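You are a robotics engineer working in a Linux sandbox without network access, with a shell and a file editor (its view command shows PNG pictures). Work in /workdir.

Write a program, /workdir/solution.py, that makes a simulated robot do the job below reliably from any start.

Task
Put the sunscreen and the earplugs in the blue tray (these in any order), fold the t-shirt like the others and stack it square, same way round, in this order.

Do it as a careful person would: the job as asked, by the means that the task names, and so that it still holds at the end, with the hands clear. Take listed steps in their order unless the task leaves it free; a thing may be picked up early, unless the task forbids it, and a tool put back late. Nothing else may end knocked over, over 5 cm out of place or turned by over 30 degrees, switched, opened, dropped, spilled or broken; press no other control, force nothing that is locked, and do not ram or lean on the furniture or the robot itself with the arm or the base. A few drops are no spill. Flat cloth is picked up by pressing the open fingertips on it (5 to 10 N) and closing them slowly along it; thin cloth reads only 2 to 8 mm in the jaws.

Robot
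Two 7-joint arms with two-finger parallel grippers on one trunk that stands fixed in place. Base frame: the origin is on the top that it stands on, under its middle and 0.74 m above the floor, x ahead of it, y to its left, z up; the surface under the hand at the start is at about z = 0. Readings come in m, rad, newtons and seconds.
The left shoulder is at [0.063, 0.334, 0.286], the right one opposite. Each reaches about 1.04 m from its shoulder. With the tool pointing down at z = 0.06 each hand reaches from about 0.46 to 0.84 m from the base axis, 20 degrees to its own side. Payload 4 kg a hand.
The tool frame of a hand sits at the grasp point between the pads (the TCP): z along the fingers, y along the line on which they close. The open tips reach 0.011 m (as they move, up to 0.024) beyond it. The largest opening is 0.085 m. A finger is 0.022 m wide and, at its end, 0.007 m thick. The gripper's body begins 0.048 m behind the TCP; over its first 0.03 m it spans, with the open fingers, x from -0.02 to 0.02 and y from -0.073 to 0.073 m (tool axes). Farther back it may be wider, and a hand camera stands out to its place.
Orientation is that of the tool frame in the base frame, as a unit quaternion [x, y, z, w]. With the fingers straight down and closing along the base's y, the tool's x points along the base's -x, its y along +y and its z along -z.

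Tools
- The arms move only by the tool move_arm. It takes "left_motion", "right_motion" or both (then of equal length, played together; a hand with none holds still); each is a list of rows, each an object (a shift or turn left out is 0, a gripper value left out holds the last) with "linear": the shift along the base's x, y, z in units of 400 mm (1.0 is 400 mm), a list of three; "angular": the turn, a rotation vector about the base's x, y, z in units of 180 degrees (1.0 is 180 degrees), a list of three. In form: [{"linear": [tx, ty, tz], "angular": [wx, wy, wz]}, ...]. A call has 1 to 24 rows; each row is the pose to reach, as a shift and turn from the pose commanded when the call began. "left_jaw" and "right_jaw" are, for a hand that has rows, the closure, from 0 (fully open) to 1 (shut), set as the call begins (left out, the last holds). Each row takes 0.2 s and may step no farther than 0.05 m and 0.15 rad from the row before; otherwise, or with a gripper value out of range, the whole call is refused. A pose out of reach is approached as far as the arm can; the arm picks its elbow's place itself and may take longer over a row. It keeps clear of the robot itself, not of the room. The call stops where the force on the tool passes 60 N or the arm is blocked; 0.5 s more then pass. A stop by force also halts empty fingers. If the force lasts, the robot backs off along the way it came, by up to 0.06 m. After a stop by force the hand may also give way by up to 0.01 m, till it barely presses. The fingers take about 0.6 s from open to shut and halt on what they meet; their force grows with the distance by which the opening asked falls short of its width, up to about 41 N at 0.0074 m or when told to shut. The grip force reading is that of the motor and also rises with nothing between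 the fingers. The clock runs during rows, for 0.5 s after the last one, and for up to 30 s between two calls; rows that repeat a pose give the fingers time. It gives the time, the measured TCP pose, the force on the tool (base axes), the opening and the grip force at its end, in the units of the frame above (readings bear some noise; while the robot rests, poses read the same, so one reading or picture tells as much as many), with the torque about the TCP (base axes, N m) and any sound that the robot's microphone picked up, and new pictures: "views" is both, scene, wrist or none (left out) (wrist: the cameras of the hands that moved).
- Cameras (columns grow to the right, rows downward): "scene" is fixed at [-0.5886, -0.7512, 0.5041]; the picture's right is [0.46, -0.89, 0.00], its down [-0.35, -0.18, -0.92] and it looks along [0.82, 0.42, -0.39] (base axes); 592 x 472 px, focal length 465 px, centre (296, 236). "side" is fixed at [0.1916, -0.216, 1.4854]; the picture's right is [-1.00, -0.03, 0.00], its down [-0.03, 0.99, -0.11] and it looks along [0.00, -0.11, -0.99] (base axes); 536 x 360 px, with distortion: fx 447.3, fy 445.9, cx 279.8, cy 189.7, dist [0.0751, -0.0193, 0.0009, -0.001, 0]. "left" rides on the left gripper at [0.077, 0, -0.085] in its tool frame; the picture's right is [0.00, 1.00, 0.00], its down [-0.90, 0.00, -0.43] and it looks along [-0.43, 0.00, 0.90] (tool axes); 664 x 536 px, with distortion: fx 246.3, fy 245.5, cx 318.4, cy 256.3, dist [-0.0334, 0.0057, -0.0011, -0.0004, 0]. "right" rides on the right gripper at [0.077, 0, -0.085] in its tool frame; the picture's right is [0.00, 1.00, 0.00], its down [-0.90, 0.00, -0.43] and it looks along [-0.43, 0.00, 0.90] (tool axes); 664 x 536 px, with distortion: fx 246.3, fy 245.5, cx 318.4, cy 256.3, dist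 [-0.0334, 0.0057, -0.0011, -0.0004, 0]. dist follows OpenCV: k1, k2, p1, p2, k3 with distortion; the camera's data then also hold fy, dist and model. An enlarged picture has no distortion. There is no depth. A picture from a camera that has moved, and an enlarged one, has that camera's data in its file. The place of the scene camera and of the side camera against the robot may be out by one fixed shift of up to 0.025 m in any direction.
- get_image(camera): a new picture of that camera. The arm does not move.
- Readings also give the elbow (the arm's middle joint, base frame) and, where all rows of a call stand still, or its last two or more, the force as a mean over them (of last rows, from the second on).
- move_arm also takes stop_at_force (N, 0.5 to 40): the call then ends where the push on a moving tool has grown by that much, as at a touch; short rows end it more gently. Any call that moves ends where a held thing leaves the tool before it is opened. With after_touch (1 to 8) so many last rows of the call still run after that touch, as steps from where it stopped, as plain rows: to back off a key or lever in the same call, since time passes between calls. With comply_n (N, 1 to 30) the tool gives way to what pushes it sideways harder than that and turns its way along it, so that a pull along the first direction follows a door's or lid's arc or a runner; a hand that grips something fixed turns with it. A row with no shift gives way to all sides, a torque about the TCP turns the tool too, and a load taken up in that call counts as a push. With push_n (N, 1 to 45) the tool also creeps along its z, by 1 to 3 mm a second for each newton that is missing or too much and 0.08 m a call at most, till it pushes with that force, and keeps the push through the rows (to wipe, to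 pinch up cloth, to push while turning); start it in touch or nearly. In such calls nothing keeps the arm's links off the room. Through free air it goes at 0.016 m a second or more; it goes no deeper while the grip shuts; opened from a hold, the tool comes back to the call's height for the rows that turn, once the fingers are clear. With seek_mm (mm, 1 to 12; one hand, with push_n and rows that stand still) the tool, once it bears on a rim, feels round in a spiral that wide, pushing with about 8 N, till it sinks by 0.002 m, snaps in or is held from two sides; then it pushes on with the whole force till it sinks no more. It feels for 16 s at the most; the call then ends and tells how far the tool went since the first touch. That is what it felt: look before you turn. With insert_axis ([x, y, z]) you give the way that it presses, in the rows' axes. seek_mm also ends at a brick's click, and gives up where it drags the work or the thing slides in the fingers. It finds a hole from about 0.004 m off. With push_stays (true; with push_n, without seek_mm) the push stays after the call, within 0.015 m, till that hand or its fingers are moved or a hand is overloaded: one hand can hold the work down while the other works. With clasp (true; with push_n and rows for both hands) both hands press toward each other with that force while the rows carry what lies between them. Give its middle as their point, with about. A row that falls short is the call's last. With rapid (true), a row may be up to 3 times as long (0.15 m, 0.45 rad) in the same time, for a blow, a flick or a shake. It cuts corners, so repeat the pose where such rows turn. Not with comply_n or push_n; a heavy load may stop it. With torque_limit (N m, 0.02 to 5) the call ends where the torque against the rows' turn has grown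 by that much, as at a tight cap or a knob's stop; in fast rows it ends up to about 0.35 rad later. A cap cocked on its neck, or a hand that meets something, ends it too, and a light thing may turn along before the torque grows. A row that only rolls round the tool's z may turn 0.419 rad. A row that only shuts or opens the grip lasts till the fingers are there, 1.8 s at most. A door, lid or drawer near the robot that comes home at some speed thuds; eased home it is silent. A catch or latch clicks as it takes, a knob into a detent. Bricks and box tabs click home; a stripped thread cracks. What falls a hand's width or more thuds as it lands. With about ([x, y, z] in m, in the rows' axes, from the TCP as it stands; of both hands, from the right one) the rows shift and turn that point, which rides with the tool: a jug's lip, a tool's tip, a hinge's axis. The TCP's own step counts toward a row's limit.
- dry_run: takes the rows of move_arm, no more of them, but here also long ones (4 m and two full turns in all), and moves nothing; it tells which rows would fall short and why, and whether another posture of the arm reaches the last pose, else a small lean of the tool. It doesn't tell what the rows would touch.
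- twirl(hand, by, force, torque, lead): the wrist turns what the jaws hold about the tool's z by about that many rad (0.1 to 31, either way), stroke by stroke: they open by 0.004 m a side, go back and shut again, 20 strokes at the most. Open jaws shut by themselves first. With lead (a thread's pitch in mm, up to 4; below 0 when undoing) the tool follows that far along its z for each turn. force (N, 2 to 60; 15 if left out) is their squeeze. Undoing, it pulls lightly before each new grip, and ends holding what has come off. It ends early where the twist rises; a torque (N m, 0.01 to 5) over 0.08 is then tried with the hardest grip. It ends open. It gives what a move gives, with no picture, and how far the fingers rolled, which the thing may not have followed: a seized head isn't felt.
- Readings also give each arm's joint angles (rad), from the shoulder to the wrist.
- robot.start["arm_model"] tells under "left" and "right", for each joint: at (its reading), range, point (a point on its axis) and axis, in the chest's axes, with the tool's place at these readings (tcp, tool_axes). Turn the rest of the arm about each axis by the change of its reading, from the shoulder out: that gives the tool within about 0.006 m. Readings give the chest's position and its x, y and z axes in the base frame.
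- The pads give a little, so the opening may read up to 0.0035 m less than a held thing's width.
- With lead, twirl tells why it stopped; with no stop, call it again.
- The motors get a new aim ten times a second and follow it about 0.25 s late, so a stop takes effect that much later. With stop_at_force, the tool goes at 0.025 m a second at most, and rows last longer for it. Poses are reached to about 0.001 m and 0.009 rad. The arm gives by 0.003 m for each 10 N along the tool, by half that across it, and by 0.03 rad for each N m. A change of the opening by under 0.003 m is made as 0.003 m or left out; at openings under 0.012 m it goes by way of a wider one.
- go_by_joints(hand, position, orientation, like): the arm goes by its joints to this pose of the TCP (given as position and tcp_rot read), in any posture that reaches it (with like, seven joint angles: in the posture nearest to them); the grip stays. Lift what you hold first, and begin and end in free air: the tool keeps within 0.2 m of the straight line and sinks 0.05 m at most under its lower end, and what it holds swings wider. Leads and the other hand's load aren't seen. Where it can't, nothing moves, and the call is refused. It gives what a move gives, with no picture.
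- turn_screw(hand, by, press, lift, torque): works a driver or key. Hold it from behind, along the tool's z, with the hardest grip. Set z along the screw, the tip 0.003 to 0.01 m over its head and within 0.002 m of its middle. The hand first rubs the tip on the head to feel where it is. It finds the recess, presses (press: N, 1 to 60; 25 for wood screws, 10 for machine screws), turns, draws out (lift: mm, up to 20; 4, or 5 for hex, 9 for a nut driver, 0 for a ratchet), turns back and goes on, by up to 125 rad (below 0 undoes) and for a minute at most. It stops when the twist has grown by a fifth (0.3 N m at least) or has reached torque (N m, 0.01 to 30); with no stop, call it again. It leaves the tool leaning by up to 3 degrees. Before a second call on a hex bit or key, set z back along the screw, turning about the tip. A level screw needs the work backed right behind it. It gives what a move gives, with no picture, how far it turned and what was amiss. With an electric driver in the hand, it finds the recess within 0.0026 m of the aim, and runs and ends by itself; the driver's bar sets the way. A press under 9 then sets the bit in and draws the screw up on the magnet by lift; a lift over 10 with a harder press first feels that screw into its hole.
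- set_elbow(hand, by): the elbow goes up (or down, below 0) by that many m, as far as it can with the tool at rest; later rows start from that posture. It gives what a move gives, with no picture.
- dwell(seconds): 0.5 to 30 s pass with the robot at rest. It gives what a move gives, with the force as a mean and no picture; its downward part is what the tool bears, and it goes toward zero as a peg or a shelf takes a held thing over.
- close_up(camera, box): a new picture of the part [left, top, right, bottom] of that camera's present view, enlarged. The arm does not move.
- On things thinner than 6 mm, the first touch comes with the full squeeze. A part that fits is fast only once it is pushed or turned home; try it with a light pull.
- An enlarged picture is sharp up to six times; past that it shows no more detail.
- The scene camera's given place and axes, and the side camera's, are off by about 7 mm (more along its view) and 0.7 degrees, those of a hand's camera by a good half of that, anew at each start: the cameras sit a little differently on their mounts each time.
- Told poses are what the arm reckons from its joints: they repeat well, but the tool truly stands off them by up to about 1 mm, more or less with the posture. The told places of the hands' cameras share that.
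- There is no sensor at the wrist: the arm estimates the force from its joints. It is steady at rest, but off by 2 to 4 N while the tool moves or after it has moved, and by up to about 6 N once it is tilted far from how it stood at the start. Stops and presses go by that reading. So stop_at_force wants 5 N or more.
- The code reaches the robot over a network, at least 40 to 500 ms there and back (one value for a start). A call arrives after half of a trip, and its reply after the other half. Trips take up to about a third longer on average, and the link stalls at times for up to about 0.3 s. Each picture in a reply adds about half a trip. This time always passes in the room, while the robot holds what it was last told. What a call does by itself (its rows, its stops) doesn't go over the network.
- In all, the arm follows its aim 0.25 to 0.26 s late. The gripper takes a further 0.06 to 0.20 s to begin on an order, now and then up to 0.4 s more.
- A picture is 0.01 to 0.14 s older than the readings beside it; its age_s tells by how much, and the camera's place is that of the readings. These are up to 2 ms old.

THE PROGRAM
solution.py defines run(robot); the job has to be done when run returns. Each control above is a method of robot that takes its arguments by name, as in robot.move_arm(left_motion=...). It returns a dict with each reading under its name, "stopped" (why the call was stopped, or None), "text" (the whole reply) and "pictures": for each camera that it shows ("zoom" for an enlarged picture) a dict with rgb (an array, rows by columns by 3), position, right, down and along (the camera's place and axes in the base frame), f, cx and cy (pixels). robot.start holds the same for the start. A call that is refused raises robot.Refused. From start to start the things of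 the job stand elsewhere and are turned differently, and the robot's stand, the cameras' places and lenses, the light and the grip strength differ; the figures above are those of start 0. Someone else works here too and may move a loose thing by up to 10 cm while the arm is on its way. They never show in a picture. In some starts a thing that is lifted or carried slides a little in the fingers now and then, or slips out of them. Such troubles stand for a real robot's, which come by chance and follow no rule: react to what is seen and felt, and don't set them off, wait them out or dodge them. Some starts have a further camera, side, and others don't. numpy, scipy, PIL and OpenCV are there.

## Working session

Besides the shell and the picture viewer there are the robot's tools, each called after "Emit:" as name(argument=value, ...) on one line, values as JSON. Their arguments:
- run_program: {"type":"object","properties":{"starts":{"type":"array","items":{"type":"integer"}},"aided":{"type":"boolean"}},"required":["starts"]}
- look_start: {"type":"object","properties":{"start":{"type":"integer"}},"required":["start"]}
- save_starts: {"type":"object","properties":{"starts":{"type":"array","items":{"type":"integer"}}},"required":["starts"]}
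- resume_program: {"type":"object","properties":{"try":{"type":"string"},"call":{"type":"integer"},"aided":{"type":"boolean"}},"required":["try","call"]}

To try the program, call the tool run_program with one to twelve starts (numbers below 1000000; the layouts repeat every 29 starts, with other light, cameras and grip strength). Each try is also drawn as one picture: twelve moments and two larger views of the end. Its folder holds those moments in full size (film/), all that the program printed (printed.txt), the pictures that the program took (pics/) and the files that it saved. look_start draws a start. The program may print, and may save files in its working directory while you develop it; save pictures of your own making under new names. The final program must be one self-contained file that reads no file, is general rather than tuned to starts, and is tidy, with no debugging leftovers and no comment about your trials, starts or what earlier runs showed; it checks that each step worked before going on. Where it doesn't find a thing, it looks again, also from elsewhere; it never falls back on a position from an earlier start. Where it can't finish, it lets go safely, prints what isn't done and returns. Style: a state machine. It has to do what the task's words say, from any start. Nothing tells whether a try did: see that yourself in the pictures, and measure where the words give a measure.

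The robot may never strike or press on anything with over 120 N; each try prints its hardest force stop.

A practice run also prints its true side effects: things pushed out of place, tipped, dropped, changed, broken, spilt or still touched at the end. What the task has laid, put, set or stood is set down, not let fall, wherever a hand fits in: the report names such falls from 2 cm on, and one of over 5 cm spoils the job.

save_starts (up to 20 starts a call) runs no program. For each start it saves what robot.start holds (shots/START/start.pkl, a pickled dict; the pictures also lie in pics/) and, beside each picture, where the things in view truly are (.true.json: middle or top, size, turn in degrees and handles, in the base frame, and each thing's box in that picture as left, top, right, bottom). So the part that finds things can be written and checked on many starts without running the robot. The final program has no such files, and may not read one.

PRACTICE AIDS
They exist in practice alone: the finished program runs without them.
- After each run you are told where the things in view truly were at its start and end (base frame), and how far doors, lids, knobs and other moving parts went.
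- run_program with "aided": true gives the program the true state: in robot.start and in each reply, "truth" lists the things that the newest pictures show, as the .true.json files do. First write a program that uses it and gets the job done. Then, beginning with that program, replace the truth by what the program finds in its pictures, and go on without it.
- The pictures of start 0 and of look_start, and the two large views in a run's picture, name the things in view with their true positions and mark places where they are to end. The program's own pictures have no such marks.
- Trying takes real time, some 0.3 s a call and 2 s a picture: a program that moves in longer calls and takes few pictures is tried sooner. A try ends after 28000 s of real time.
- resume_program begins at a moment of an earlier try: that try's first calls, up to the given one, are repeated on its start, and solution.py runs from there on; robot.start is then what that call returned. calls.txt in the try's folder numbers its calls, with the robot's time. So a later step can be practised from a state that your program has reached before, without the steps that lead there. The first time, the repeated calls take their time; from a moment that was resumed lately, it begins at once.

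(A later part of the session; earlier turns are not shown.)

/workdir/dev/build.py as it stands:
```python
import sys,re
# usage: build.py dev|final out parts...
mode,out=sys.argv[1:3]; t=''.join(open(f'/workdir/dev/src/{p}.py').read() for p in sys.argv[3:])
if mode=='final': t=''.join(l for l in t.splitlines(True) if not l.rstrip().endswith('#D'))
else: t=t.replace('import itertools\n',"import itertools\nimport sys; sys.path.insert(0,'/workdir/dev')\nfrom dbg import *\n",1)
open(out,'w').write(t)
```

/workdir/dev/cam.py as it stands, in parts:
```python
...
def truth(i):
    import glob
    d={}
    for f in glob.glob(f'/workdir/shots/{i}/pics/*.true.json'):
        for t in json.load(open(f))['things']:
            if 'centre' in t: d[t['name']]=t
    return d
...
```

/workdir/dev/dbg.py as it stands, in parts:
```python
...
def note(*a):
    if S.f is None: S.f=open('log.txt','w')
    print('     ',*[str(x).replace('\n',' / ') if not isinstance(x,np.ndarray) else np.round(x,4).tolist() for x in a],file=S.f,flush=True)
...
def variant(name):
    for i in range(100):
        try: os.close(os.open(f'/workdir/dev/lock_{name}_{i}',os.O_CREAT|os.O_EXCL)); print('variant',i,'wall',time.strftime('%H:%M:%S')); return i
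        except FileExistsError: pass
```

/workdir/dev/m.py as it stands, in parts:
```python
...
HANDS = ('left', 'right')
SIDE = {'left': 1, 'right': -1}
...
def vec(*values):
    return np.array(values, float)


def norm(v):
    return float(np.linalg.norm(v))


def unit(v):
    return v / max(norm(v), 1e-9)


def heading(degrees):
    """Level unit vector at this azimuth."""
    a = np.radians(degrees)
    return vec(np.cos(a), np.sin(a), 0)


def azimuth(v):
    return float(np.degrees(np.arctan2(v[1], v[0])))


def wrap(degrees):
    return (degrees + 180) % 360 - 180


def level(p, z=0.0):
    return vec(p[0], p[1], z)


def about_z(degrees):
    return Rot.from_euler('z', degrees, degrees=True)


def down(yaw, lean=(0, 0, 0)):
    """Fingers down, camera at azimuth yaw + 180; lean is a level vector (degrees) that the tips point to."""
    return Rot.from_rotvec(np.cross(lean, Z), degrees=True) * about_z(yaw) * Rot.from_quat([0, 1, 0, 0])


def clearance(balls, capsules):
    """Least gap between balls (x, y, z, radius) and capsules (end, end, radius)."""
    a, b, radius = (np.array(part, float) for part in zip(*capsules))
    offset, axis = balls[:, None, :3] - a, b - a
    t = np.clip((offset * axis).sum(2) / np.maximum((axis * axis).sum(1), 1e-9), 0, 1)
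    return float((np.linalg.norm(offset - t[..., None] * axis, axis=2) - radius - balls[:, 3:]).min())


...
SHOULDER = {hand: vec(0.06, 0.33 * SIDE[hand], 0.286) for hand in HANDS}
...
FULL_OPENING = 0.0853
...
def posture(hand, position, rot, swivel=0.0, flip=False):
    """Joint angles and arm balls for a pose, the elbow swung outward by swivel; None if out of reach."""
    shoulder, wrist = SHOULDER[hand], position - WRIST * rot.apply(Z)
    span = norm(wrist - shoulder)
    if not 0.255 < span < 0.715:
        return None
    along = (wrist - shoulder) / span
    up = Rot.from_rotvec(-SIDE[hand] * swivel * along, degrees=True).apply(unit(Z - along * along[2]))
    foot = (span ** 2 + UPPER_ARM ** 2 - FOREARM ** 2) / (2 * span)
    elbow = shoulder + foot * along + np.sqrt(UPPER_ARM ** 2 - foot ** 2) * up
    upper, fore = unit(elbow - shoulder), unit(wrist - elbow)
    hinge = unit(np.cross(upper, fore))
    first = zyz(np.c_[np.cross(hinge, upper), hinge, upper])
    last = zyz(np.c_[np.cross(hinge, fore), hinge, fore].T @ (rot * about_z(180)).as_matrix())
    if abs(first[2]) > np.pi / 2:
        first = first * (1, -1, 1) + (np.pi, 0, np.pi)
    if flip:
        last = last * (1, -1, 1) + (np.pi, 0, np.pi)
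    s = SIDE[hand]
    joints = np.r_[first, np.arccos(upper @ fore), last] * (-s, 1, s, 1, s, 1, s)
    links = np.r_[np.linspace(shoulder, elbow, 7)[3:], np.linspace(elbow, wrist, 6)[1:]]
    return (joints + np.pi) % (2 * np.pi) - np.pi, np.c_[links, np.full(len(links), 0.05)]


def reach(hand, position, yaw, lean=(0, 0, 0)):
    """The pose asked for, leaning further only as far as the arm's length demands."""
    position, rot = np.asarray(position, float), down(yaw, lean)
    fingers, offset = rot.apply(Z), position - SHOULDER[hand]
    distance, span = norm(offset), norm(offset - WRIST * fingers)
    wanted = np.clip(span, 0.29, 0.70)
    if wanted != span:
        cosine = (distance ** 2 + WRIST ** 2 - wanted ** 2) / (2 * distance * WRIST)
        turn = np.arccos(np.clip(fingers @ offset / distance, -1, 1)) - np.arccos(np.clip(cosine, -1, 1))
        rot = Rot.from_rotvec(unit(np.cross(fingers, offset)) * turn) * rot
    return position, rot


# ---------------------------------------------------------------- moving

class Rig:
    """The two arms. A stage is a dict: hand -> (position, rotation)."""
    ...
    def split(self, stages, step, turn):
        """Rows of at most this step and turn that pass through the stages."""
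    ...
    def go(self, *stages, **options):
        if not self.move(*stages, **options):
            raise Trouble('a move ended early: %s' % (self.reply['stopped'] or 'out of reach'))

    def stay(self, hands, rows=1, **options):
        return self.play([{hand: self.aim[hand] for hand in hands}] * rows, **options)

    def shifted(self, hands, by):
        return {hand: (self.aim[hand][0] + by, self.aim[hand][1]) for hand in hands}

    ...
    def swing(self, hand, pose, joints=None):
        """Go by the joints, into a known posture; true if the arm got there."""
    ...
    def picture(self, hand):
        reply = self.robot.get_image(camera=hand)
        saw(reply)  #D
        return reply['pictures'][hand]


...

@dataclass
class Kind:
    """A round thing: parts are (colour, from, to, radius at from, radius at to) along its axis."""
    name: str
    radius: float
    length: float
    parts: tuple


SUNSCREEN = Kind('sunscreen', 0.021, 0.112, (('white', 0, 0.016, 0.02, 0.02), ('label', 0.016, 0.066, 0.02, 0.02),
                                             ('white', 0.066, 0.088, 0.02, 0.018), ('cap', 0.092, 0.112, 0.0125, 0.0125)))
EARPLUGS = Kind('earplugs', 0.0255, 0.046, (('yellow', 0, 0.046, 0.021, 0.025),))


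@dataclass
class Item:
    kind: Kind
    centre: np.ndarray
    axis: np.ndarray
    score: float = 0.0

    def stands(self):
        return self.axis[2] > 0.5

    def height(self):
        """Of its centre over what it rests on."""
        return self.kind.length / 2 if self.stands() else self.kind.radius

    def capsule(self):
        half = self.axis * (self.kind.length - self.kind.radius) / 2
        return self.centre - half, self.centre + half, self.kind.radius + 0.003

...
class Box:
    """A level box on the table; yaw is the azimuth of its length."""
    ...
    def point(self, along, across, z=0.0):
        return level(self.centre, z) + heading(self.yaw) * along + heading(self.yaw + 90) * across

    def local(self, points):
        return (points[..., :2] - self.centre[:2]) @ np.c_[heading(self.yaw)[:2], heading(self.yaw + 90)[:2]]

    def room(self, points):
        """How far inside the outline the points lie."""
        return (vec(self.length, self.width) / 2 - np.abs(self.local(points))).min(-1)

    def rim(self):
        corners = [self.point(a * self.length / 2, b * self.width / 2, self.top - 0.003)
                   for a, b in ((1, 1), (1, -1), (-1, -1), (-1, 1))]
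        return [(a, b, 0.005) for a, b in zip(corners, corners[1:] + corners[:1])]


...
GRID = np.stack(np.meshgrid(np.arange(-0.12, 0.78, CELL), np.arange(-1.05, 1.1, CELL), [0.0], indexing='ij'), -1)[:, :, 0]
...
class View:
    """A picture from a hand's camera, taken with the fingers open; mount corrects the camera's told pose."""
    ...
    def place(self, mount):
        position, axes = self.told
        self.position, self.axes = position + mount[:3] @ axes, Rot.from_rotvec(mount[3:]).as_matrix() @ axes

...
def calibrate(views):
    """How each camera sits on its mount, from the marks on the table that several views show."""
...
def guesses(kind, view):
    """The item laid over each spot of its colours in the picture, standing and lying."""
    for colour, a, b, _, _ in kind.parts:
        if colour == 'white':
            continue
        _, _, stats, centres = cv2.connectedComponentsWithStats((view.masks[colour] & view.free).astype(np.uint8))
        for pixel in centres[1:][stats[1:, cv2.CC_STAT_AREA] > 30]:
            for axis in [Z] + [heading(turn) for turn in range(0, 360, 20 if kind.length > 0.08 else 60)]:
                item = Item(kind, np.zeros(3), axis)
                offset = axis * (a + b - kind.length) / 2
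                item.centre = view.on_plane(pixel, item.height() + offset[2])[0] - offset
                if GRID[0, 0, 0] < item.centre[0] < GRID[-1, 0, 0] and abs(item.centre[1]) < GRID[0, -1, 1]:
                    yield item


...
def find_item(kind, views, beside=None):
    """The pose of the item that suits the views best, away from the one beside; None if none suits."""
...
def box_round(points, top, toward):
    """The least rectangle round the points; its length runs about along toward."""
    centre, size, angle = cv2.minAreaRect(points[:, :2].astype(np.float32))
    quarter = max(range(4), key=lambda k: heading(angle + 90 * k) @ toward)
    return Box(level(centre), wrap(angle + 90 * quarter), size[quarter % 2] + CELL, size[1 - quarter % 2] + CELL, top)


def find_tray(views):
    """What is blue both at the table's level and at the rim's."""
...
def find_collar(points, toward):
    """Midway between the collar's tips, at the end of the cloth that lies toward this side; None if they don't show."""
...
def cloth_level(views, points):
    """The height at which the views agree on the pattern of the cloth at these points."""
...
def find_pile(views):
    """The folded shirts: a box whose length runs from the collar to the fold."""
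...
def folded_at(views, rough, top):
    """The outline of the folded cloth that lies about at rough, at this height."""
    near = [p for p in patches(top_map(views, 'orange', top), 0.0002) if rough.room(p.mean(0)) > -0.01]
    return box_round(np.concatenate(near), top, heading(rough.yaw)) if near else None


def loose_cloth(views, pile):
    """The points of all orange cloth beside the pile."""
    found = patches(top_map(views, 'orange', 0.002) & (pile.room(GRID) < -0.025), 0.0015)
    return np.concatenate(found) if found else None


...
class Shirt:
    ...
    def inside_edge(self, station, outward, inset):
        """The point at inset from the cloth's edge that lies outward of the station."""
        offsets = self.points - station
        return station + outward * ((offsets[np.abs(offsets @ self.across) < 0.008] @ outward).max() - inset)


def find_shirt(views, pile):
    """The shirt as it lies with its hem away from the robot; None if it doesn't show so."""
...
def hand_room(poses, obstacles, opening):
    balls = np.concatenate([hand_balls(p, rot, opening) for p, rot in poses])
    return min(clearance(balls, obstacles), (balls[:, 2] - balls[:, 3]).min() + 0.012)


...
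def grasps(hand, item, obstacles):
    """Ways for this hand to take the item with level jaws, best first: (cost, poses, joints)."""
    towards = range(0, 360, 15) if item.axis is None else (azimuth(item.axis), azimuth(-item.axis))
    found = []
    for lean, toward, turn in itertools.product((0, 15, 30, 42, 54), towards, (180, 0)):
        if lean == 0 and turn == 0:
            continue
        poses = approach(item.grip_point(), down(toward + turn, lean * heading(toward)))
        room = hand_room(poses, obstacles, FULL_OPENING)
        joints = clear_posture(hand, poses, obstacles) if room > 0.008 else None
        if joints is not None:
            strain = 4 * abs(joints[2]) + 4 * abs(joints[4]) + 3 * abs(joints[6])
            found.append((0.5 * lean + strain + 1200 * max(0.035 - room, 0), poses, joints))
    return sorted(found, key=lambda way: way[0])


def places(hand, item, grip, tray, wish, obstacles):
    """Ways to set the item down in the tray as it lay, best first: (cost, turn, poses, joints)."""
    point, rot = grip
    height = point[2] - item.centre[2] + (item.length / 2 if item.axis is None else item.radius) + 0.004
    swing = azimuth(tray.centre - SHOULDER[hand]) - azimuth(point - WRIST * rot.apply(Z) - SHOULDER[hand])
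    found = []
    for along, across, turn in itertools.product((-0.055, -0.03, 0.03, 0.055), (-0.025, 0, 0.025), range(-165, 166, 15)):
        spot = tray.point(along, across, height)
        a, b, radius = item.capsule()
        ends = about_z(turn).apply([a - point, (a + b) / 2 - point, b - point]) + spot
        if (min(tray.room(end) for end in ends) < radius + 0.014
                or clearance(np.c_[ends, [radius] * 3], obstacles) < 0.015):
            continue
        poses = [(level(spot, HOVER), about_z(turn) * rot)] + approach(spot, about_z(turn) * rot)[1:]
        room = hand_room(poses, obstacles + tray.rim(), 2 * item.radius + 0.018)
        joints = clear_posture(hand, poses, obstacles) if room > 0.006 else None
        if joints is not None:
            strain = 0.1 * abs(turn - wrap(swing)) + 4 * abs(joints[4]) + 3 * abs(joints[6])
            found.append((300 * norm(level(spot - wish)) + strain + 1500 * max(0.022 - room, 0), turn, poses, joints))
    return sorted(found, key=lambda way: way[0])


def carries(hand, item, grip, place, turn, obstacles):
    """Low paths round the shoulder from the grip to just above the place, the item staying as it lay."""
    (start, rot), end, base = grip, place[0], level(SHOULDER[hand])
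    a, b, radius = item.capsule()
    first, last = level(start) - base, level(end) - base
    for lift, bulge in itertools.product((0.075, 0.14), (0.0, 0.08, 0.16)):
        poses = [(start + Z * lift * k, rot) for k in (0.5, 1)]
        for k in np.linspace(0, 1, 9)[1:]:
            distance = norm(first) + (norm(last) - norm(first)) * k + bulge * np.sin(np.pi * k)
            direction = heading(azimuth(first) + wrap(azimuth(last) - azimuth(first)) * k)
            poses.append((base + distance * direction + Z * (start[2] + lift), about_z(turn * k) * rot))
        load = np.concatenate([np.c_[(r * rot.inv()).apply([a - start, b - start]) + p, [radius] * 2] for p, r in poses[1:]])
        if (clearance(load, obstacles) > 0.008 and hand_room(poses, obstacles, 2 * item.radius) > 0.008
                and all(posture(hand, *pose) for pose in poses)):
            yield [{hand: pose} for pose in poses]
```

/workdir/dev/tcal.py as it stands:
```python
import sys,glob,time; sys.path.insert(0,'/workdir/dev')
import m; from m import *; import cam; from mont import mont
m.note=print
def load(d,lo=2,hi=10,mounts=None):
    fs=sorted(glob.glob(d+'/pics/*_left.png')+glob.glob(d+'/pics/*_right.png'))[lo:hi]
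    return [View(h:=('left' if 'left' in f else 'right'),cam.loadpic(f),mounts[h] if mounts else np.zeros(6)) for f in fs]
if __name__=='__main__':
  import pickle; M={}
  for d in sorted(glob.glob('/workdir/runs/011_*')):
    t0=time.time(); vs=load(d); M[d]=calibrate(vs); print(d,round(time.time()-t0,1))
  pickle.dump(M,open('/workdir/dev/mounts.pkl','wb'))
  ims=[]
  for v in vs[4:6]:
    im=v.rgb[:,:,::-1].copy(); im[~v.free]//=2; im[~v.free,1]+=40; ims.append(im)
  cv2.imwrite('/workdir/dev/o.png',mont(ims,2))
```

```bash
cd /workdir/dev; python - <<'E'
t=open('src/a_base.py').read()
i=t.index("def reach("); j=t.index("# ---------------------------------------------------------------- moving")
t=t[:i]+'''def reach(hand, position, yaw, lean=(0, 0, 0)):
    """The pose asked for, leaning further outward or inward only as far as the arm demands."""
    position = vec(*position)
    outward = unit(level(position - SHOULDER[hand]))
    for extra in sorted(np.arange(-40, 80, 1.5), key=abs):
        rot = down(yaw, lean + extra * outward)
        found = posture(hand, position, rot)
        if found and abs(found[0][5]) < 1.86:
            return position, rot
    return position, down(yaw, lean)


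'''+t[j:]
t=t.replace("sorted(np.arange(-40, 80, 1.5), key=abs)","sorted(range(-40, 80), key=abs)").replace("if not 0.255 < span < 0.715:","if not 0.26 < span < 0.715:")
open('src/a_base.py','w').write(t)

t=open('src/b_see.py').read()
t+='''

@dataclass
class Strip:
    """The shirt with its sides folded under: where its middle line meets the collar's tips, its way and size."""
    collar: np.ndarray
    hemward: np.ndarray
    length: float
    width: float


def find_strip(views, pile, hemward):
    points = loose_cloth(views, pile)
    if points is None:
        return None
    box = box_round(points, 0.0, hemward)
    along, across = box.local(points).T
    slices = [across[np.abs(along - s) < 0.005] for s in np.arange(-0.5, 0.5, 0.01)]
    low, high = np.array([(s.min(), s.max()) for s in slices if len(s) > 100]).T
    low, high = np.percentile(low, 20), np.percentile(high, 80)
    tips = find_collar(points, -heading(box.yaw))
    note('strip', box, 'edges', round(low, 3), round(high, 3), 'tips', None if tips is None else box.local(tips))  #D
    start = -box.length / 2 if tips is None else box.local(tips)[0]
    return Strip(box.point(start, (low + high) / 2), heading(box.yaw), box.length / 2 - start, high - low)
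'''
open('src/b_see.py','w').write(t)

t=open('src/c_plan.py').read()
t=t.replace("item.axis is None else (azimuth","item.stands() else (azimuth")
t=t.replace("(item.length / 2 if item.axis is None else item.radius)","item.height()").replace("item.radius","item.kind.radius")
i=t.index("def carries(")
t=t[:i]+'''def carries(hand, item, grip, place, turn, obstacles, cloth):
    """Low paths from the grip to just above the place, the item staying as it lay; those beside the cloth first."""
    (start, rot), end, base = grip, place[0], level(SHOULDER[hand])
    a, b, radius = item.capsule()
    first, last = level(start) - base, level(end) - base
    found = []
    for lift, bulge in itertools.product((0.06, 0.09, 0.14), (-0.16, -0.12, -0.08, -0.04, 0.0, 0.08, 0.16)):
        poses = [(start + Z * lift * k, rot) for k in (0.5, 1)]
        for k in np.linspace(0, 1, 9)[1:]:
            distance = norm(first) + (norm(last) - norm(first)) * k + bulge * np.sin(np.pi * k)
            direction = heading(azimuth(first) + wrap(azimuth(last) - azimuth(first)) * k)
            poses.append((base + distance * direction + Z * (start[2] + lift), about_z(turn * k) * rot))
        load = np.concatenate([np.c_[(r * rot.inv()).apply([a - start, b - start]) + p, [radius] * 2] for p, r in poses[1:]])
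        if (clearance(load, obstacles) > 0.008 and hand_room(poses, obstacles, 2 * item.kind.radius) > 0.008
                and all(posture(hand, *pose) for pose in poses)):
            over_cloth = sum(np.linalg.norm(cloth - level(p), axis=1).min() < 0.03 for p, _ in poses)
            found.append((over_cloth + 30 * lift + 5 * abs(bulge), poses))
    return [[{hand: pose} for pose in poses] for _, poses in sorted(found, key=lambda way: way[0])]
'''
open('src/c_plan.py','w').write(t)
E
cat > src/d_job.py <<'E'


# ---------------------------------------------------------------- the job

SURVEY = [((0.45, 0.62, 0.42, 180), (0.45, -0.58, 0.42, 180)),
          ((0.45, 0.22, 0.42, 180), (0.45, -0.18, 0.42, 180)),
          ((0.27, 0.15, 0.32, 125), (0.27, -0.15, 0.32, 235)),
          ((0.36, 0.40, 0.38, 230), (0.27, -0.58, 0.34, 150))]
PARKED = {'left': (vec(0.40, 0.66, 0.35), down(200)), 'right': (vec(0.25, -0.78, 0.35), down(130))}
TRAY_SPOTS = {'sunscreen': (-0.055, -0.02), 'earplugs': (0.055, 0.0)}
OPEN = dict.fromkeys(HANDS, FULL_OPENING)
LOOK = 0.42

FOLD_FROM_HEM_CORNER, FOLD_FROM_MIDDLE, FOLD_LINE = 0.097, 0.143, 0.636
# Laying the hanging shirt in a zigzag: how far the hands are short of where they let go, and their height.
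ZIGZAG_OUT = ((0.055, 0.53), (0.055, 0.53), (0.055, 0.51), (0.175, 0.40), (0.30, 0.315))
ZIGZAG_BACK = ((0.215, 0.25), (0.095, 0.13), (0.0, 0.033))
V = dict(span=0.17, cut=0.38, op=0.06, force=8, spread=10, start=0.03, hem=0.027, sh=0.026)  #D


def level_pinch(hand, point, yaw, lean):
    """The yaw and lean nearest to these with which the hand reaches the point with both fingertips level."""
    fingers = reach(hand, level(point, 0.025), yaw, lean)[1].apply(Z)
    tilt = np.degrees(np.arccos(min(-fingers[2], 1)))
    if tilt < 3:
        return yaw, lean
    return yaw + (azimuth(fingers) - yaw + 90) % 180 - 90, tilt * unit(level(fingers))


class Job:
    """A state machine: each state is a method that returns the next one."""

    def __init__(self, robot):
        self.rig = Rig(robot)
        self.mounts = dict.fromkeys(HANDS, np.zeros(6))
        self.views, self.items = [], {}
        self.tray = self.pile = self.pile_home = self.cloth = self.strip = self.way = None

    # ------------------------------------------------------------ looking

    def seen(self, hands):
        return [View(hand, self.rig.reply['pictures'][hand], self.mounts[hand]) for hand in hands]

    def look(self, **places):
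        """Pictures from straight above these places."""
        stage = {hand: reach(hand, level(place, LOOK) - X * 0.03, 180) for hand, place in places.items()}
        self.rig.go(stage, opening={hand: FULL_OPENING for hand in stage})
        return [View(hand, self.rig.picture(hand), self.mounts[hand]) for hand in stage]

    def settle(self, stage):
        """Bring the hands to a stage with the elbows up and the wrists unwound."""
        waiting = list(stage)
        for hand in waiting * 2:
            if hand in waiting and self.rig.swing(hand, stage[hand]):
                waiting.remove(hand)
        for hand in waiting:
            self.rig.go({hand: stage[hand]})

    def tour(self):
        stages = [{hand: reach(hand, s[:3], s[3]) for hand, s in zip(HANDS, pair)} for pair in SURVEY]
        self.settle(stages[0])
        pictures = []
        for stage in stages:
            self.rig.go(stage, opening=OPEN)
            pictures += [(hand, self.rig.picture(hand)) for hand in HANDS]
        return pictures

    def survey(self):
        pictures = self.tour()
        self.mounts = calibrate([View(hand, picture, np.zeros(6)) for hand, picture in pictures])
        self.views = [View(hand, picture, self.mounts[hand]) for hand, picture in pictures]
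        self.tray, self.pile = find_tray(self.views), find_pile(self.views)
        self.cloth = loose_cloth(self.views, self.pile)[::20]
        self.items['sunscreen'] = find_item(SUNSCREEN, self.views)
        self.items['earplugs'] = find_item(EARPLUGS, self.views, self.items['sunscreen'])
        note(self.tray, self.pile)  #D
        return self.fold_sides

    # ------------------------------------------------------------ folding

    def pinch(self, force):
        self.rig.stay(HANDS, 6, push_n=force)
        self.rig.stay(HANDS, 1, push_n=force, opening=dict.fromkeys(HANDS, 0.0))
        print('pinch', [round(self.rig.opening(hand) * 1000, 1) for hand in HANDS])  #D

    def let_go(self, width):
        self.rig.stay(HANDS, opening=dict.fromkeys(HANDS, width))
        self.rig.go(self.rig.shifted(HANDS, Z * 0.1), step=0.04)

    def fold_sides(self):
        """Lift the shirt by its right fold line and lay it in a zigzag, so that both sides end up under it."""
        rig, middle = self.rig, self.cloth.mean(0)
        self.settle({'left': reach('left', vec(0.45, middle[1] + 0.2, LOOK), 180), 'right': reach('right', vec(0.45, middle[1] - 0.15, LOOK), 180)})
        views = self.look(left=vec(0.33, middle[1] + 0.2), right=vec(0.33, middle[1] - 0.12))
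        views += self.look(left=vec(0.53, middle[1] + 0.15), right=vec(0.53, middle[1] - 0.2))
        shirt = find_shirt(views, self.pile)
        hem = shirt.inside_edge(shirt.corner + FOLD_FROM_HEM_CORNER * shirt.across, shirt.hemward, V['hem'])
        shoulder = shirt.inside_edge(shirt.collar - FOLD_FROM_MIDDLE * shirt.across, -shirt.hemward, V['sh'])
        note('hem', hem, 'shoulder', shoulder)  #D
        self.way = way = 1 if hem[1] > -0.28 else -1
        hem_hand, shoulder_hand = HANDS[::way]
        yaw = azimuth(shirt.hemward) + 180
        points = {hem_hand: hem, shoulder_hand: shoulder}
        holds = {hem_hand: level_pinch(hem_hand, hem, yaw, np.zeros(3)),
                 shoulder_hand: level_pinch(shoulder_hand, shoulder, yaw, (way < 0) * 20 * heading(-130))}
        note(holds)  #D

        def above(z):
            return {hand: reach(hand, level(points[hand], z), *holds[hand]) for hand in HANDS}

        if way > 0:
            release = vec(0.605, self.tray.centre[1] + self.tray.width / 2 + 0.365, 0)
        else:
            release = vec(0.335, min(p[1] for p, _, _ in self.pile.rim()) - 0.375, 0)
        direction = azimuth(hem - shoulder)

        def line(middle, length, turned, lean=0.0):
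            turn = (90 * way - direction) * turned
            ends = {hem_hand: 1, shoulder_hand: -1}
            return {hand: reach(hand, middle + ends[hand] * heading(direction + turn) * length / 2,
                                holds[hand][0] + turn, holds[hand][1] * (1 - turned) + lean * X) for hand in HANDS}

        def zigzag(points):
            return [line(release + vec(-way * short, 0, z), FOLD_LINE, 1, np.interp(z, (0.315, 0.51), (0, 25)))
                    for short, z in points]

        rig.go(above(0.2), above(0.1), opening={hem_hand: 0.052, shoulder_hand: 0.04})
        rig.go(above(0.032))
        self.pinch(5)
        start, gap, hang = (hem + shoulder) / 2, norm(hem - shoulder), release - X * way * ZIGZAG_OUT[0][0]
        rig.go(line(start + Z * 0.12, gap + 0.03, 0), line((start + hang) / 2 + Z * 0.35, gap + 0.08, 0.3),
               line(0.2 * start + 0.8 * hang + Z * 0.52, 0.56, 0.62, 15), line(hang + Z * 0.54, 0.62, 1, 25))
        rig.go(*zigzag(ZIGZAG_OUT), step=0.03)
        rig.go(*zigzag(ZIGZAG_BACK), step=0.025)
        print('held', [round(self.rig.opening(hand) * 1000, 1) for hand in HANDS])  #D
        self.let_go(0.052)
        self.middle = release - X * way * 0.13
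        self.strip = find_strip(self.look(left=self.middle + Y * 0.2, right=self.middle - Y * 0.2), self.pile, Y * way)
        print('strip', np.round([self.strip.length, self.strip.width], 3))  #D
        return self.fetch_pile

    # ------------------------------------------------------------ stacking

    def pile_views(self, pile):
        return [view for across in (-0.1, 0.1, 0.0) for view in self.look(left=pile.point(0, across))]

    def measure_pile(self, expected):
        views = self.pile_views(expected)
        inside = GRID[::3, ::3][expected.room(GRID[::3, ::3]) > 0.02]
        top = cloth_level(views, inside)
        pile = folded_at(views[-1:], expected, top)
        note('pile', pile)  #D
        return pile

    def push_pile(self, goal):
        """Slide the pile to the goal with the left hand's two open fingers against its side."""
        rig, pile = self.rig, self.pile
        shift, turn = level(goal.centre - pile.centre), wrap(goal.yaw - pile.yaw)
        side = -np.sign(shift[1])
        along, across = about_z(-pile.yaw - turn / 2).apply(shift)[:2]
        contact = side * pile.width / 2 * np.clip(along / across, -0.6, 0.6)

        def stage(k, back, z):
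            yaw = pile.yaw + turn * k
            at = Box(pile.centre + shift * k, yaw, 0, 0, 0).point(contact, side * (pile.width / 2 + 0.014 + back), z)
            return {'left': reach('left', at, yaw + 180 + 90 * side, -side * 22 * heading(yaw + 90))}

        rig.go(stage(0, 0.06, 0.25), stage(0, 0.04, 0.06), opening={'left': FULL_OPENING})
        rig.go(stage(0, 0.03, 0.02), stop_at_force=15)
        rig.go(*[stage(k, 0, 0.02) for k in (0, 0.5, 1)], step=0.012)
        rig.go(stage(1, 0.035, 0.025), stage(1, 0.07, 0.2))

    def fetch_pile(self):
        self.pile = self.pile_home = self.measure_pile(self.pile)
        if self.pile.centre[1] > 0.52:
            goal = Box(vec(np.clip(self.pile.centre[0], 0.40, 0.43), 0.51, 0), min(self.pile.yaw, 0), self.pile.length, self.pile.width, self.pile.top)
            self.push_pile(goal)
            self.pile = self.measure_pile(goal)
            print('pushed', np.round(self.pile.centre - goal.centre, 3), round(self.pile.yaw - goal.yaw, 1))  #D
        return self.stack

    def stack(self):
        """Lift the strip by its middle, so that it hangs double, and lay it on the pile collar first."""
        rig, pile, way = self.rig, self.pile, self.way
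        self.settle({'left': reach('left', level(self.middle + Y * 0.2, LOOK) - X * 0.03, 180), 'right': reach('right', level(self.middle - Y * 0.2, LOOK) - X * 0.03, 180)})
        strip = find_strip(self.look(left=self.middle + Y * 0.2, right=self.middle - Y * 0.2), pile, Y * way)
        middle, span = strip.collar + strip.hemward * V['cut'], V['span']
        direction = azimuth(strip.hemward) + 90
        holds = {hand: level_pinch(hand, middle + SIDE[hand] * heading(direction) * span / 2, direction + 90 - 90 * way,
                                   -SIDE[hand] * V['spread'] * heading(direction)) for hand in HANDS}
        holds = {hand: (yaw % 360, lean) for hand, (yaw, lean) in holds.items()}
        turn = wrap(pile.yaw + 90 - direction)
        note('middle', middle, direction, holds, turn)  #D

        def line(centre, turned, apart=0.0, gap=span):
            along = heading(direction + turn * turned)
            return {hand: reach(hand, centre + SIDE[hand] * along * gap / 2, holds[hand][0] + turn * turned,
                                holds[hand][1] * (1 - turned) - SIDE[hand] * (along * V['spread'] * turned + Y * apart)) for hand in HANDS}

        rig.go(line(middle + Z * 0.28, 0.5, 10, 0.36), line(middle + Z * 0.16, 0, 8, 0.22), line(middle + Z * 0.1, 0),
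               opening=dict.fromkeys(HANDS, V['op']))
        rig.go(line(middle + Z * 0.04, 0))
        self.pinch(V['force'])
        end = pile.point(pile.length / 2 - 0.02, 0, pile.top)
        ahead = heading(pile.yaw)
        start = end - ahead * (0.35 + V['start'])
        high = pile.top + 0.425
        rig.go(line(middle + Z * 0.15, 0, 5), line(middle + Z * high, 0, 6), step=0.04)
        rig.go(*[line(level(middle + (start - middle) * k, high), turned, 6 * (1 - turned))
                 for k, turned in ((0.3, 0.4), (0.65, 0.8), (1, 1))], step=0.03, turn=0.1, views='scene')
        rig.go(line(start + Z * 0.40, 1), line(start + Z * 0.385, 1),
               *[line(end - ahead * short + Z * z, 1) for short, z in ((0.19, 0.2), (0.06, 0.08), (0, 0.04))], step=0.03, views='scene')
        print('held', [round(self.rig.opening(hand) * 1000, 1) for hand in HANDS])  #D
        self.let_go(0.055)
        rig.go({'left': reach('left', pile.point(0.05, 0.15, 0.35), 150), 'right': reach('right', vec(0.5, pile.centre[1] - 0.4, 0.35), 150)}, {'left': reach('left', pile.point(0.05, 0.15, 0.35), 180), 'right': reach('right', vec(0.45, -0.35, 0.35), 180)})
        top = self.measure_pile(pile)
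        print('stack', np.round(pile.local(top.centre), 3), round(top.yaw - pile.yaw, 1), np.round([top.length, top.width, top.top], 3))  #D
        return self.return_pile

    def return_pile(self):
        if self.pile is not self.pile_home:
            self.push_pile(self.pile_home)
            self.pile = self.measure_pile(self.pile_home)
        return None


def run(robot):
    job = Job(robot)
    k = variant('f1'); V.update(span=(0.14, 0.16, 0.18)[k % 3], spread=(18, 13, 9)[k % 3]); print(V)  #D
    state = job.survey
    while state:
        note('STATE', state.__name__)  #D
        state = state()
E
python build.py dev m.py a_base b_see c_plan d_job; cat > tg.py <<'E'
from tcal import *
import pickle
m.note=lambda *a: None
M=pickle.load(open('/workdir/dev/mounts.pkl','rb'))
for d in sorted(M)[:6]:
    i=int(d.split('start')[1]); vs=load(d,mounts=M[d]); T=cam.truth(i%29)['orange t-shirt']
    p=find_pile(vs); s=find_shirt(vs,p)
    hr,hl=np.array(T['own_corners'][:2]); u=unit(level(hl-hr)); v=np.cross(u,Z); Hp=hr+u*0.097-v*0.017; Sp=np.array(T['neck'])-u*0.143+v*0.024
    hem=s.inside_edge(s.corner+0.097*s.across,s.hemward,0.027); sh=s.inside_edge(s.collar-0.143*s.across,-s.hemward,0.026)
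    f=lambda d:np.round(vec(d@u,d@v)*1000)
    print(i,f(hem-Hp),f(sh-Sp))
E
python tg.py
```

```text
0 [4. 0.] [-1.  1.]
10 [ 5. -2.] [ 3. -2.]
11 [ 3. -5.] [ 0. -0.]
14 [ 2. -1.] [ 1. -1.]
18 [-0. -1.] [-0. -0.]
2 [ 7. -3.] [ 1. -0.]
```

```bash
cd /workdir/dev; wc -l src/*.py; cat src/a_base.py
```

```text
  233 src/a_base.py
  390 src/b_see.py
   88 src/c_plan.py
  233 src/d_job.py
   58 src/t_items.py
 1002 total
"""Stow the sunscreen and the earplugs in the tray, fold the t-shirt and stack it on its pile."""
import itertools
from dataclasses import dataclass

import cv2
import numpy as np
from scipy.optimize import least_squares
from scipy.spatial.transform import Rotation as Rot

HANDS = ('left', 'right')
SIDE = {'left': 1, 'right': -1}
OTHER = {'left': 'right', 'right': 'left'}
X, Y, Z = np.eye(3)


class Trouble(Exception):
    """A step did not work out."""


# ---------------------------------------------------------------- geometry

def vec(*values):
    return np.array(values, float)


def norm(v):
    return float(np.linalg.norm(v))


def unit(v):
    return v / max(norm(v), 1e-9)


def heading(degrees):
    """Level unit vector at this azimuth."""
    a = np.radians(degrees)
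    return vec(np.cos(a), np.sin(a), 0)


def azimuth(v):
    return float(np.degrees(np.arctan2(v[1], v[0])))


def wrap(degrees):
    return (degrees + 180) % 360 - 180


def level(p, z=0.0):
    return vec(p[0], p[1], z)


def about_z(degrees):
    return Rot.from_euler('z', degrees, degrees=True)


def down(yaw, lean=(0, 0, 0)):
    """Fingers down, camera at azimuth yaw + 180; lean is a level vector (degrees) that the tips point to."""
    return Rot.from_rotvec(np.cross(lean, Z), degrees=True) * about_z(yaw) * Rot.from_quat([0, 1, 0, 0])


def clearance(balls, capsules):
    """Least gap between balls (x, y, z, radius) and capsules (end, end, radius)."""
    a, b, radius = (np.array(part, float) for part in zip(*capsules))
    offset, axis = balls[:, None, :3] - a, b - a
    t = np.clip((offset * axis).sum(2) / np.maximum((axis * axis).sum(1), 1e-9), 0, 1)
    return float((np.linalg.norm(offset - t[..., None] * axis, axis=2) - radius - balls[:, 3:]).min())


# ---------------------------------------------------------------- the robot's build

SHOULDER = {hand: vec(0.06, 0.33 * SIDE[hand], 0.286) for hand in HANDS}
UPPER_ARM, FOREARM, WRIST = 0.4208, 0.3143, 0.3095
JOINT_LIMITS = vec(3.054, 2.199, 3.054, 2.53, 3.054, 2.042, 3.054)
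FULL_OPENING = 0.0853
TRUNK = [(vec(0, 0, 0), vec(0, 0, 0.04), 0.055), (vec(-0.09, 0, 0.088), vec(0.05, 0, 0.088), 0.036),
         (vec(0, 0, 0.09), vec(-0.24, 0.03, 1.05), 0.03)]
COLUMNS = [(level(s), s, 0.05) for s in SHOULDER.values()] + [(s, s, 0.075) for s in SHOULDER.values()]


def hand_balls(position, rot, opening=FULL_OPENING):
    """The gripper, its camera and the last link, as balls."""
    balls = [(0.086, 0, -0.103, 0.032)] + [(0, 0, -z, 0.043) for z in np.linspace(0.10, WRIST, 6)]
    for s in (1, -1):
        y = s * (opening / 2 + 0.001)
        balls += [(0, y, 0.006, 0.011), (0, y + s * 0.003, -0.015, 0.014), (0, y + s * 0.012, -0.045, 0.02),
                  (0, s * 0.03 + y / 2, -0.08, 0.024), (0.055, s * 0.025, -0.155, 0.025)]
    balls = np.array(balls)
    return np.c_[rot.apply(balls[:, :3]) + position, balls[:, 3]]


def zyz(matrix):
    return vec(np.arctan2(matrix[1, 2], matrix[0, 2]), np.arccos(np.clip(matrix[2, 2], -1, 1)),
               np.arctan2(matrix[2, 1], -matrix[2, 0]))


def posture(hand, position, rot, swivel=0.0, flip=False):
    """Joint angles and arm balls for a pose, the elbow swung outward by swivel; None if out of reach."""
    shoulder, wrist = SHOULDER[hand], position - WRIST * rot.apply(Z)
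    span = norm(wrist - shoulder)
    if not 0.26 < span < 0.715:
        return None
    along = (wrist - shoulder) / span
    up = Rot.from_rotvec(-SIDE[hand] * swivel * along, degrees=True).apply(unit(Z - along * along[2]))
    foot = (span ** 2 + UPPER_ARM ** 2 - FOREARM ** 2) / (2 * span)
    elbow = shoulder + foot * along + np.sqrt(UPPER_ARM ** 2 - foot ** 2) * up
    upper, fore = unit(elbow - shoulder), unit(wrist - elbow)
    hinge = unit(np.cross(upper, fore))
    first = zyz(np.c_[np.cross(hinge, upper), hinge, upper])
    last = zyz(np.c_[np.cross(hinge, fore), hinge, fore].T @ (rot * about_z(180)).as_matrix())
    if abs(first[2]) > np.pi / 2:
        first = first * (1, -1, 1) + (np.pi, 0, np.pi)
    if flip:
        last = last * (1, -1, 1) + (np.pi, 0, np.pi)
    s = SIDE[hand]
    joints = np.r_[first, np.arccos(upper @ fore), last] * (-s, 1, s, 1, s, 1, s)
    links = np.r_[np.linspace(shoulder, elbow, 7)[3:], np.linspace(elbow, wrist, 6)[1:]]
    return (joints + np.pi) % (2 * np.pi) - np.pi, np.c_[links, np.full(len(links), 0.05)]


def reach(hand, position, yaw, lean=(0, 0, 0)):
    """The pose asked for, leaning further outward or inward only as far as the arm demands."""
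    position = vec(*position)
    outward = unit(level(position - SHOULDER[hand]))
    for extra in sorted(range(-40, 80), key=abs):
        rot = down(yaw, lean + extra * outward)
        found = posture(hand, position, rot)
        if found and abs(found[0][5]) < 1.86:
            return position, rot
    return position, down(yaw, lean)


# ---------------------------------------------------------------- moving

class Rig:
    """The two arms. A stage is a dict: hand -> (position, rotation)."""

    def __init__(self, robot):
        self.robot, self.aim = robot, {}
        self.take(robot.start, HANDS)

    def take(self, reply, hands=()):
        """Keep a reply; the hands named aim anew at where they stand."""
        self.reply = reply
        for hand in hands:
            self.aim[hand] = self.pose(hand)
        trace(self)  #D

    def pose(self, hand):
        return vec(*self.reply[hand + '_position']), Rot.from_quat(self.reply[hand + '_tcp_rot'])

    def opening(self, hand):
        return self.reply[hand + '_opening']

    def links(self, hand):
        """The arm as it stands, as capsules."""
        position, rot = self.pose(hand)
        chain = [SHOULDER[hand], vec(*self.reply[hand + '_elbow']), position - WRIST * rot.apply(Z), position]
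        return [(a, b, r) for a, b, r in zip(chain, chain[1:], (0.055, 0.05, 0.09))]

    def motions(self, stages):
        return {hand + '_motion': [{'linear': ((s[hand][0] - self.aim[hand][0]) / 0.4).tolist(),
                                    'angular': ((s[hand][1] * self.aim[hand][1].inv()).as_rotvec() / np.pi).tolist()}
                                   for s in stages] for hand in stages[0]}

    def split(self, stages, step, turn):
        """Rows of at most this step and turn that pass through the stages."""
        rows, last = [], self.aim
        for stage in stages:
            legs = {h: (stage[h][0] - last[h][0], (stage[h][1] * last[h][1].inv()).as_rotvec()) for h in stage}
            count = max(1, *(int(np.ceil(max(norm(d) / step, norm(w) / turn) - 1e-3)) for d, w in legs.values()))
            rows += [{h: (last[h][0] + d * k, Rot.from_rotvec(w * k) * last[h][1]) for h, (d, w) in legs.items()}
                     for k in np.arange(1, count + 1) / count]
            last = stage
        return rows

    def play(self, rows, opening=None, **options):
        """One call; true if it ran to its end."""
        jaws = {hand + '_jaw': float(np.clip(1 - width / FULL_OPENING, 0, 1)) for hand, width in (opening or {}).items()}
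        self.take(self.robot.move_arm(**self.motions(rows), **jaws, **options))
        done = not self.reply['stopped'] and 'out of reach' not in self.reply['text']
        for hand, pose in rows[-1].items():
            astray = norm(self.pose(hand)[0] - pose[0]) > 0.012
            self.aim[hand] = pose if done and not astray and 'push_n' not in options else self.pose(hand)
        return done

    def move(self, *stages, step=0.048, turn=0.145, opening=None, **options):
        """Go through the stages on straight lines; true if the last one was reached."""
        while True:
            rows = self.split(stages, step, turn)
            count = len(rows) if len(rows) <= 24 else min(24, (len(rows) + 1) // 2)
            if not self.play(rows[:count], opening, **options):
                return False
            if count == len(rows):
                return True
            stages, opening = rows[count:], None

    def go(self, *stages, **options):
        if not self.move(*stages, **options):
            raise Trouble('a move ended early: %s' % (self.reply['stopped'] or 'out of reach'))

    def stay(self, hands, rows=1, **options):
        return self.play([{hand: self.aim[hand] for hand in hands}] * rows, **options)

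    def shifted(self, hands, by):
        return {hand: (self.aim[hand][0] + by, self.aim[hand][1]) for hand in hands}

    def can_reach(self, *stages):
        try:
            text = self.robot.dry_run(**self.motions(stages))['text']
        except self.robot.Refused:
            return False
        note('dry', text[:300])  #D
        return 'every row is in reach' in text

    def swing(self, hand, pose, joints=None):
        """Go by the joints, into a known posture; true if the arm got there."""
        if joints is None:
            joints = posture(hand, *pose)[0]
        try:
            reply = self.robot.go_by_joints(hand=hand, position=pose[0].tolist(),
                                            orientation=pose[1].as_quat().tolist(), like=joints.tolist())
        except self.robot.Refused as why:  #D
            note('refused', why); return False  #D
        except self.robot.Refused:
            return False
        self.take(reply, [hand])
        note('like', np.round(joints, 2), 'got', reply[hand + '_joint angles'])  #D
        return not reply['stopped'] and norm(self.pose(hand)[0] - pose[0]) < 0.01

    def picture(self, hand):
        reply = self.robot.get_image(camera=hand)
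        saw(reply)  #D
        return reply['pictures'][hand]
```

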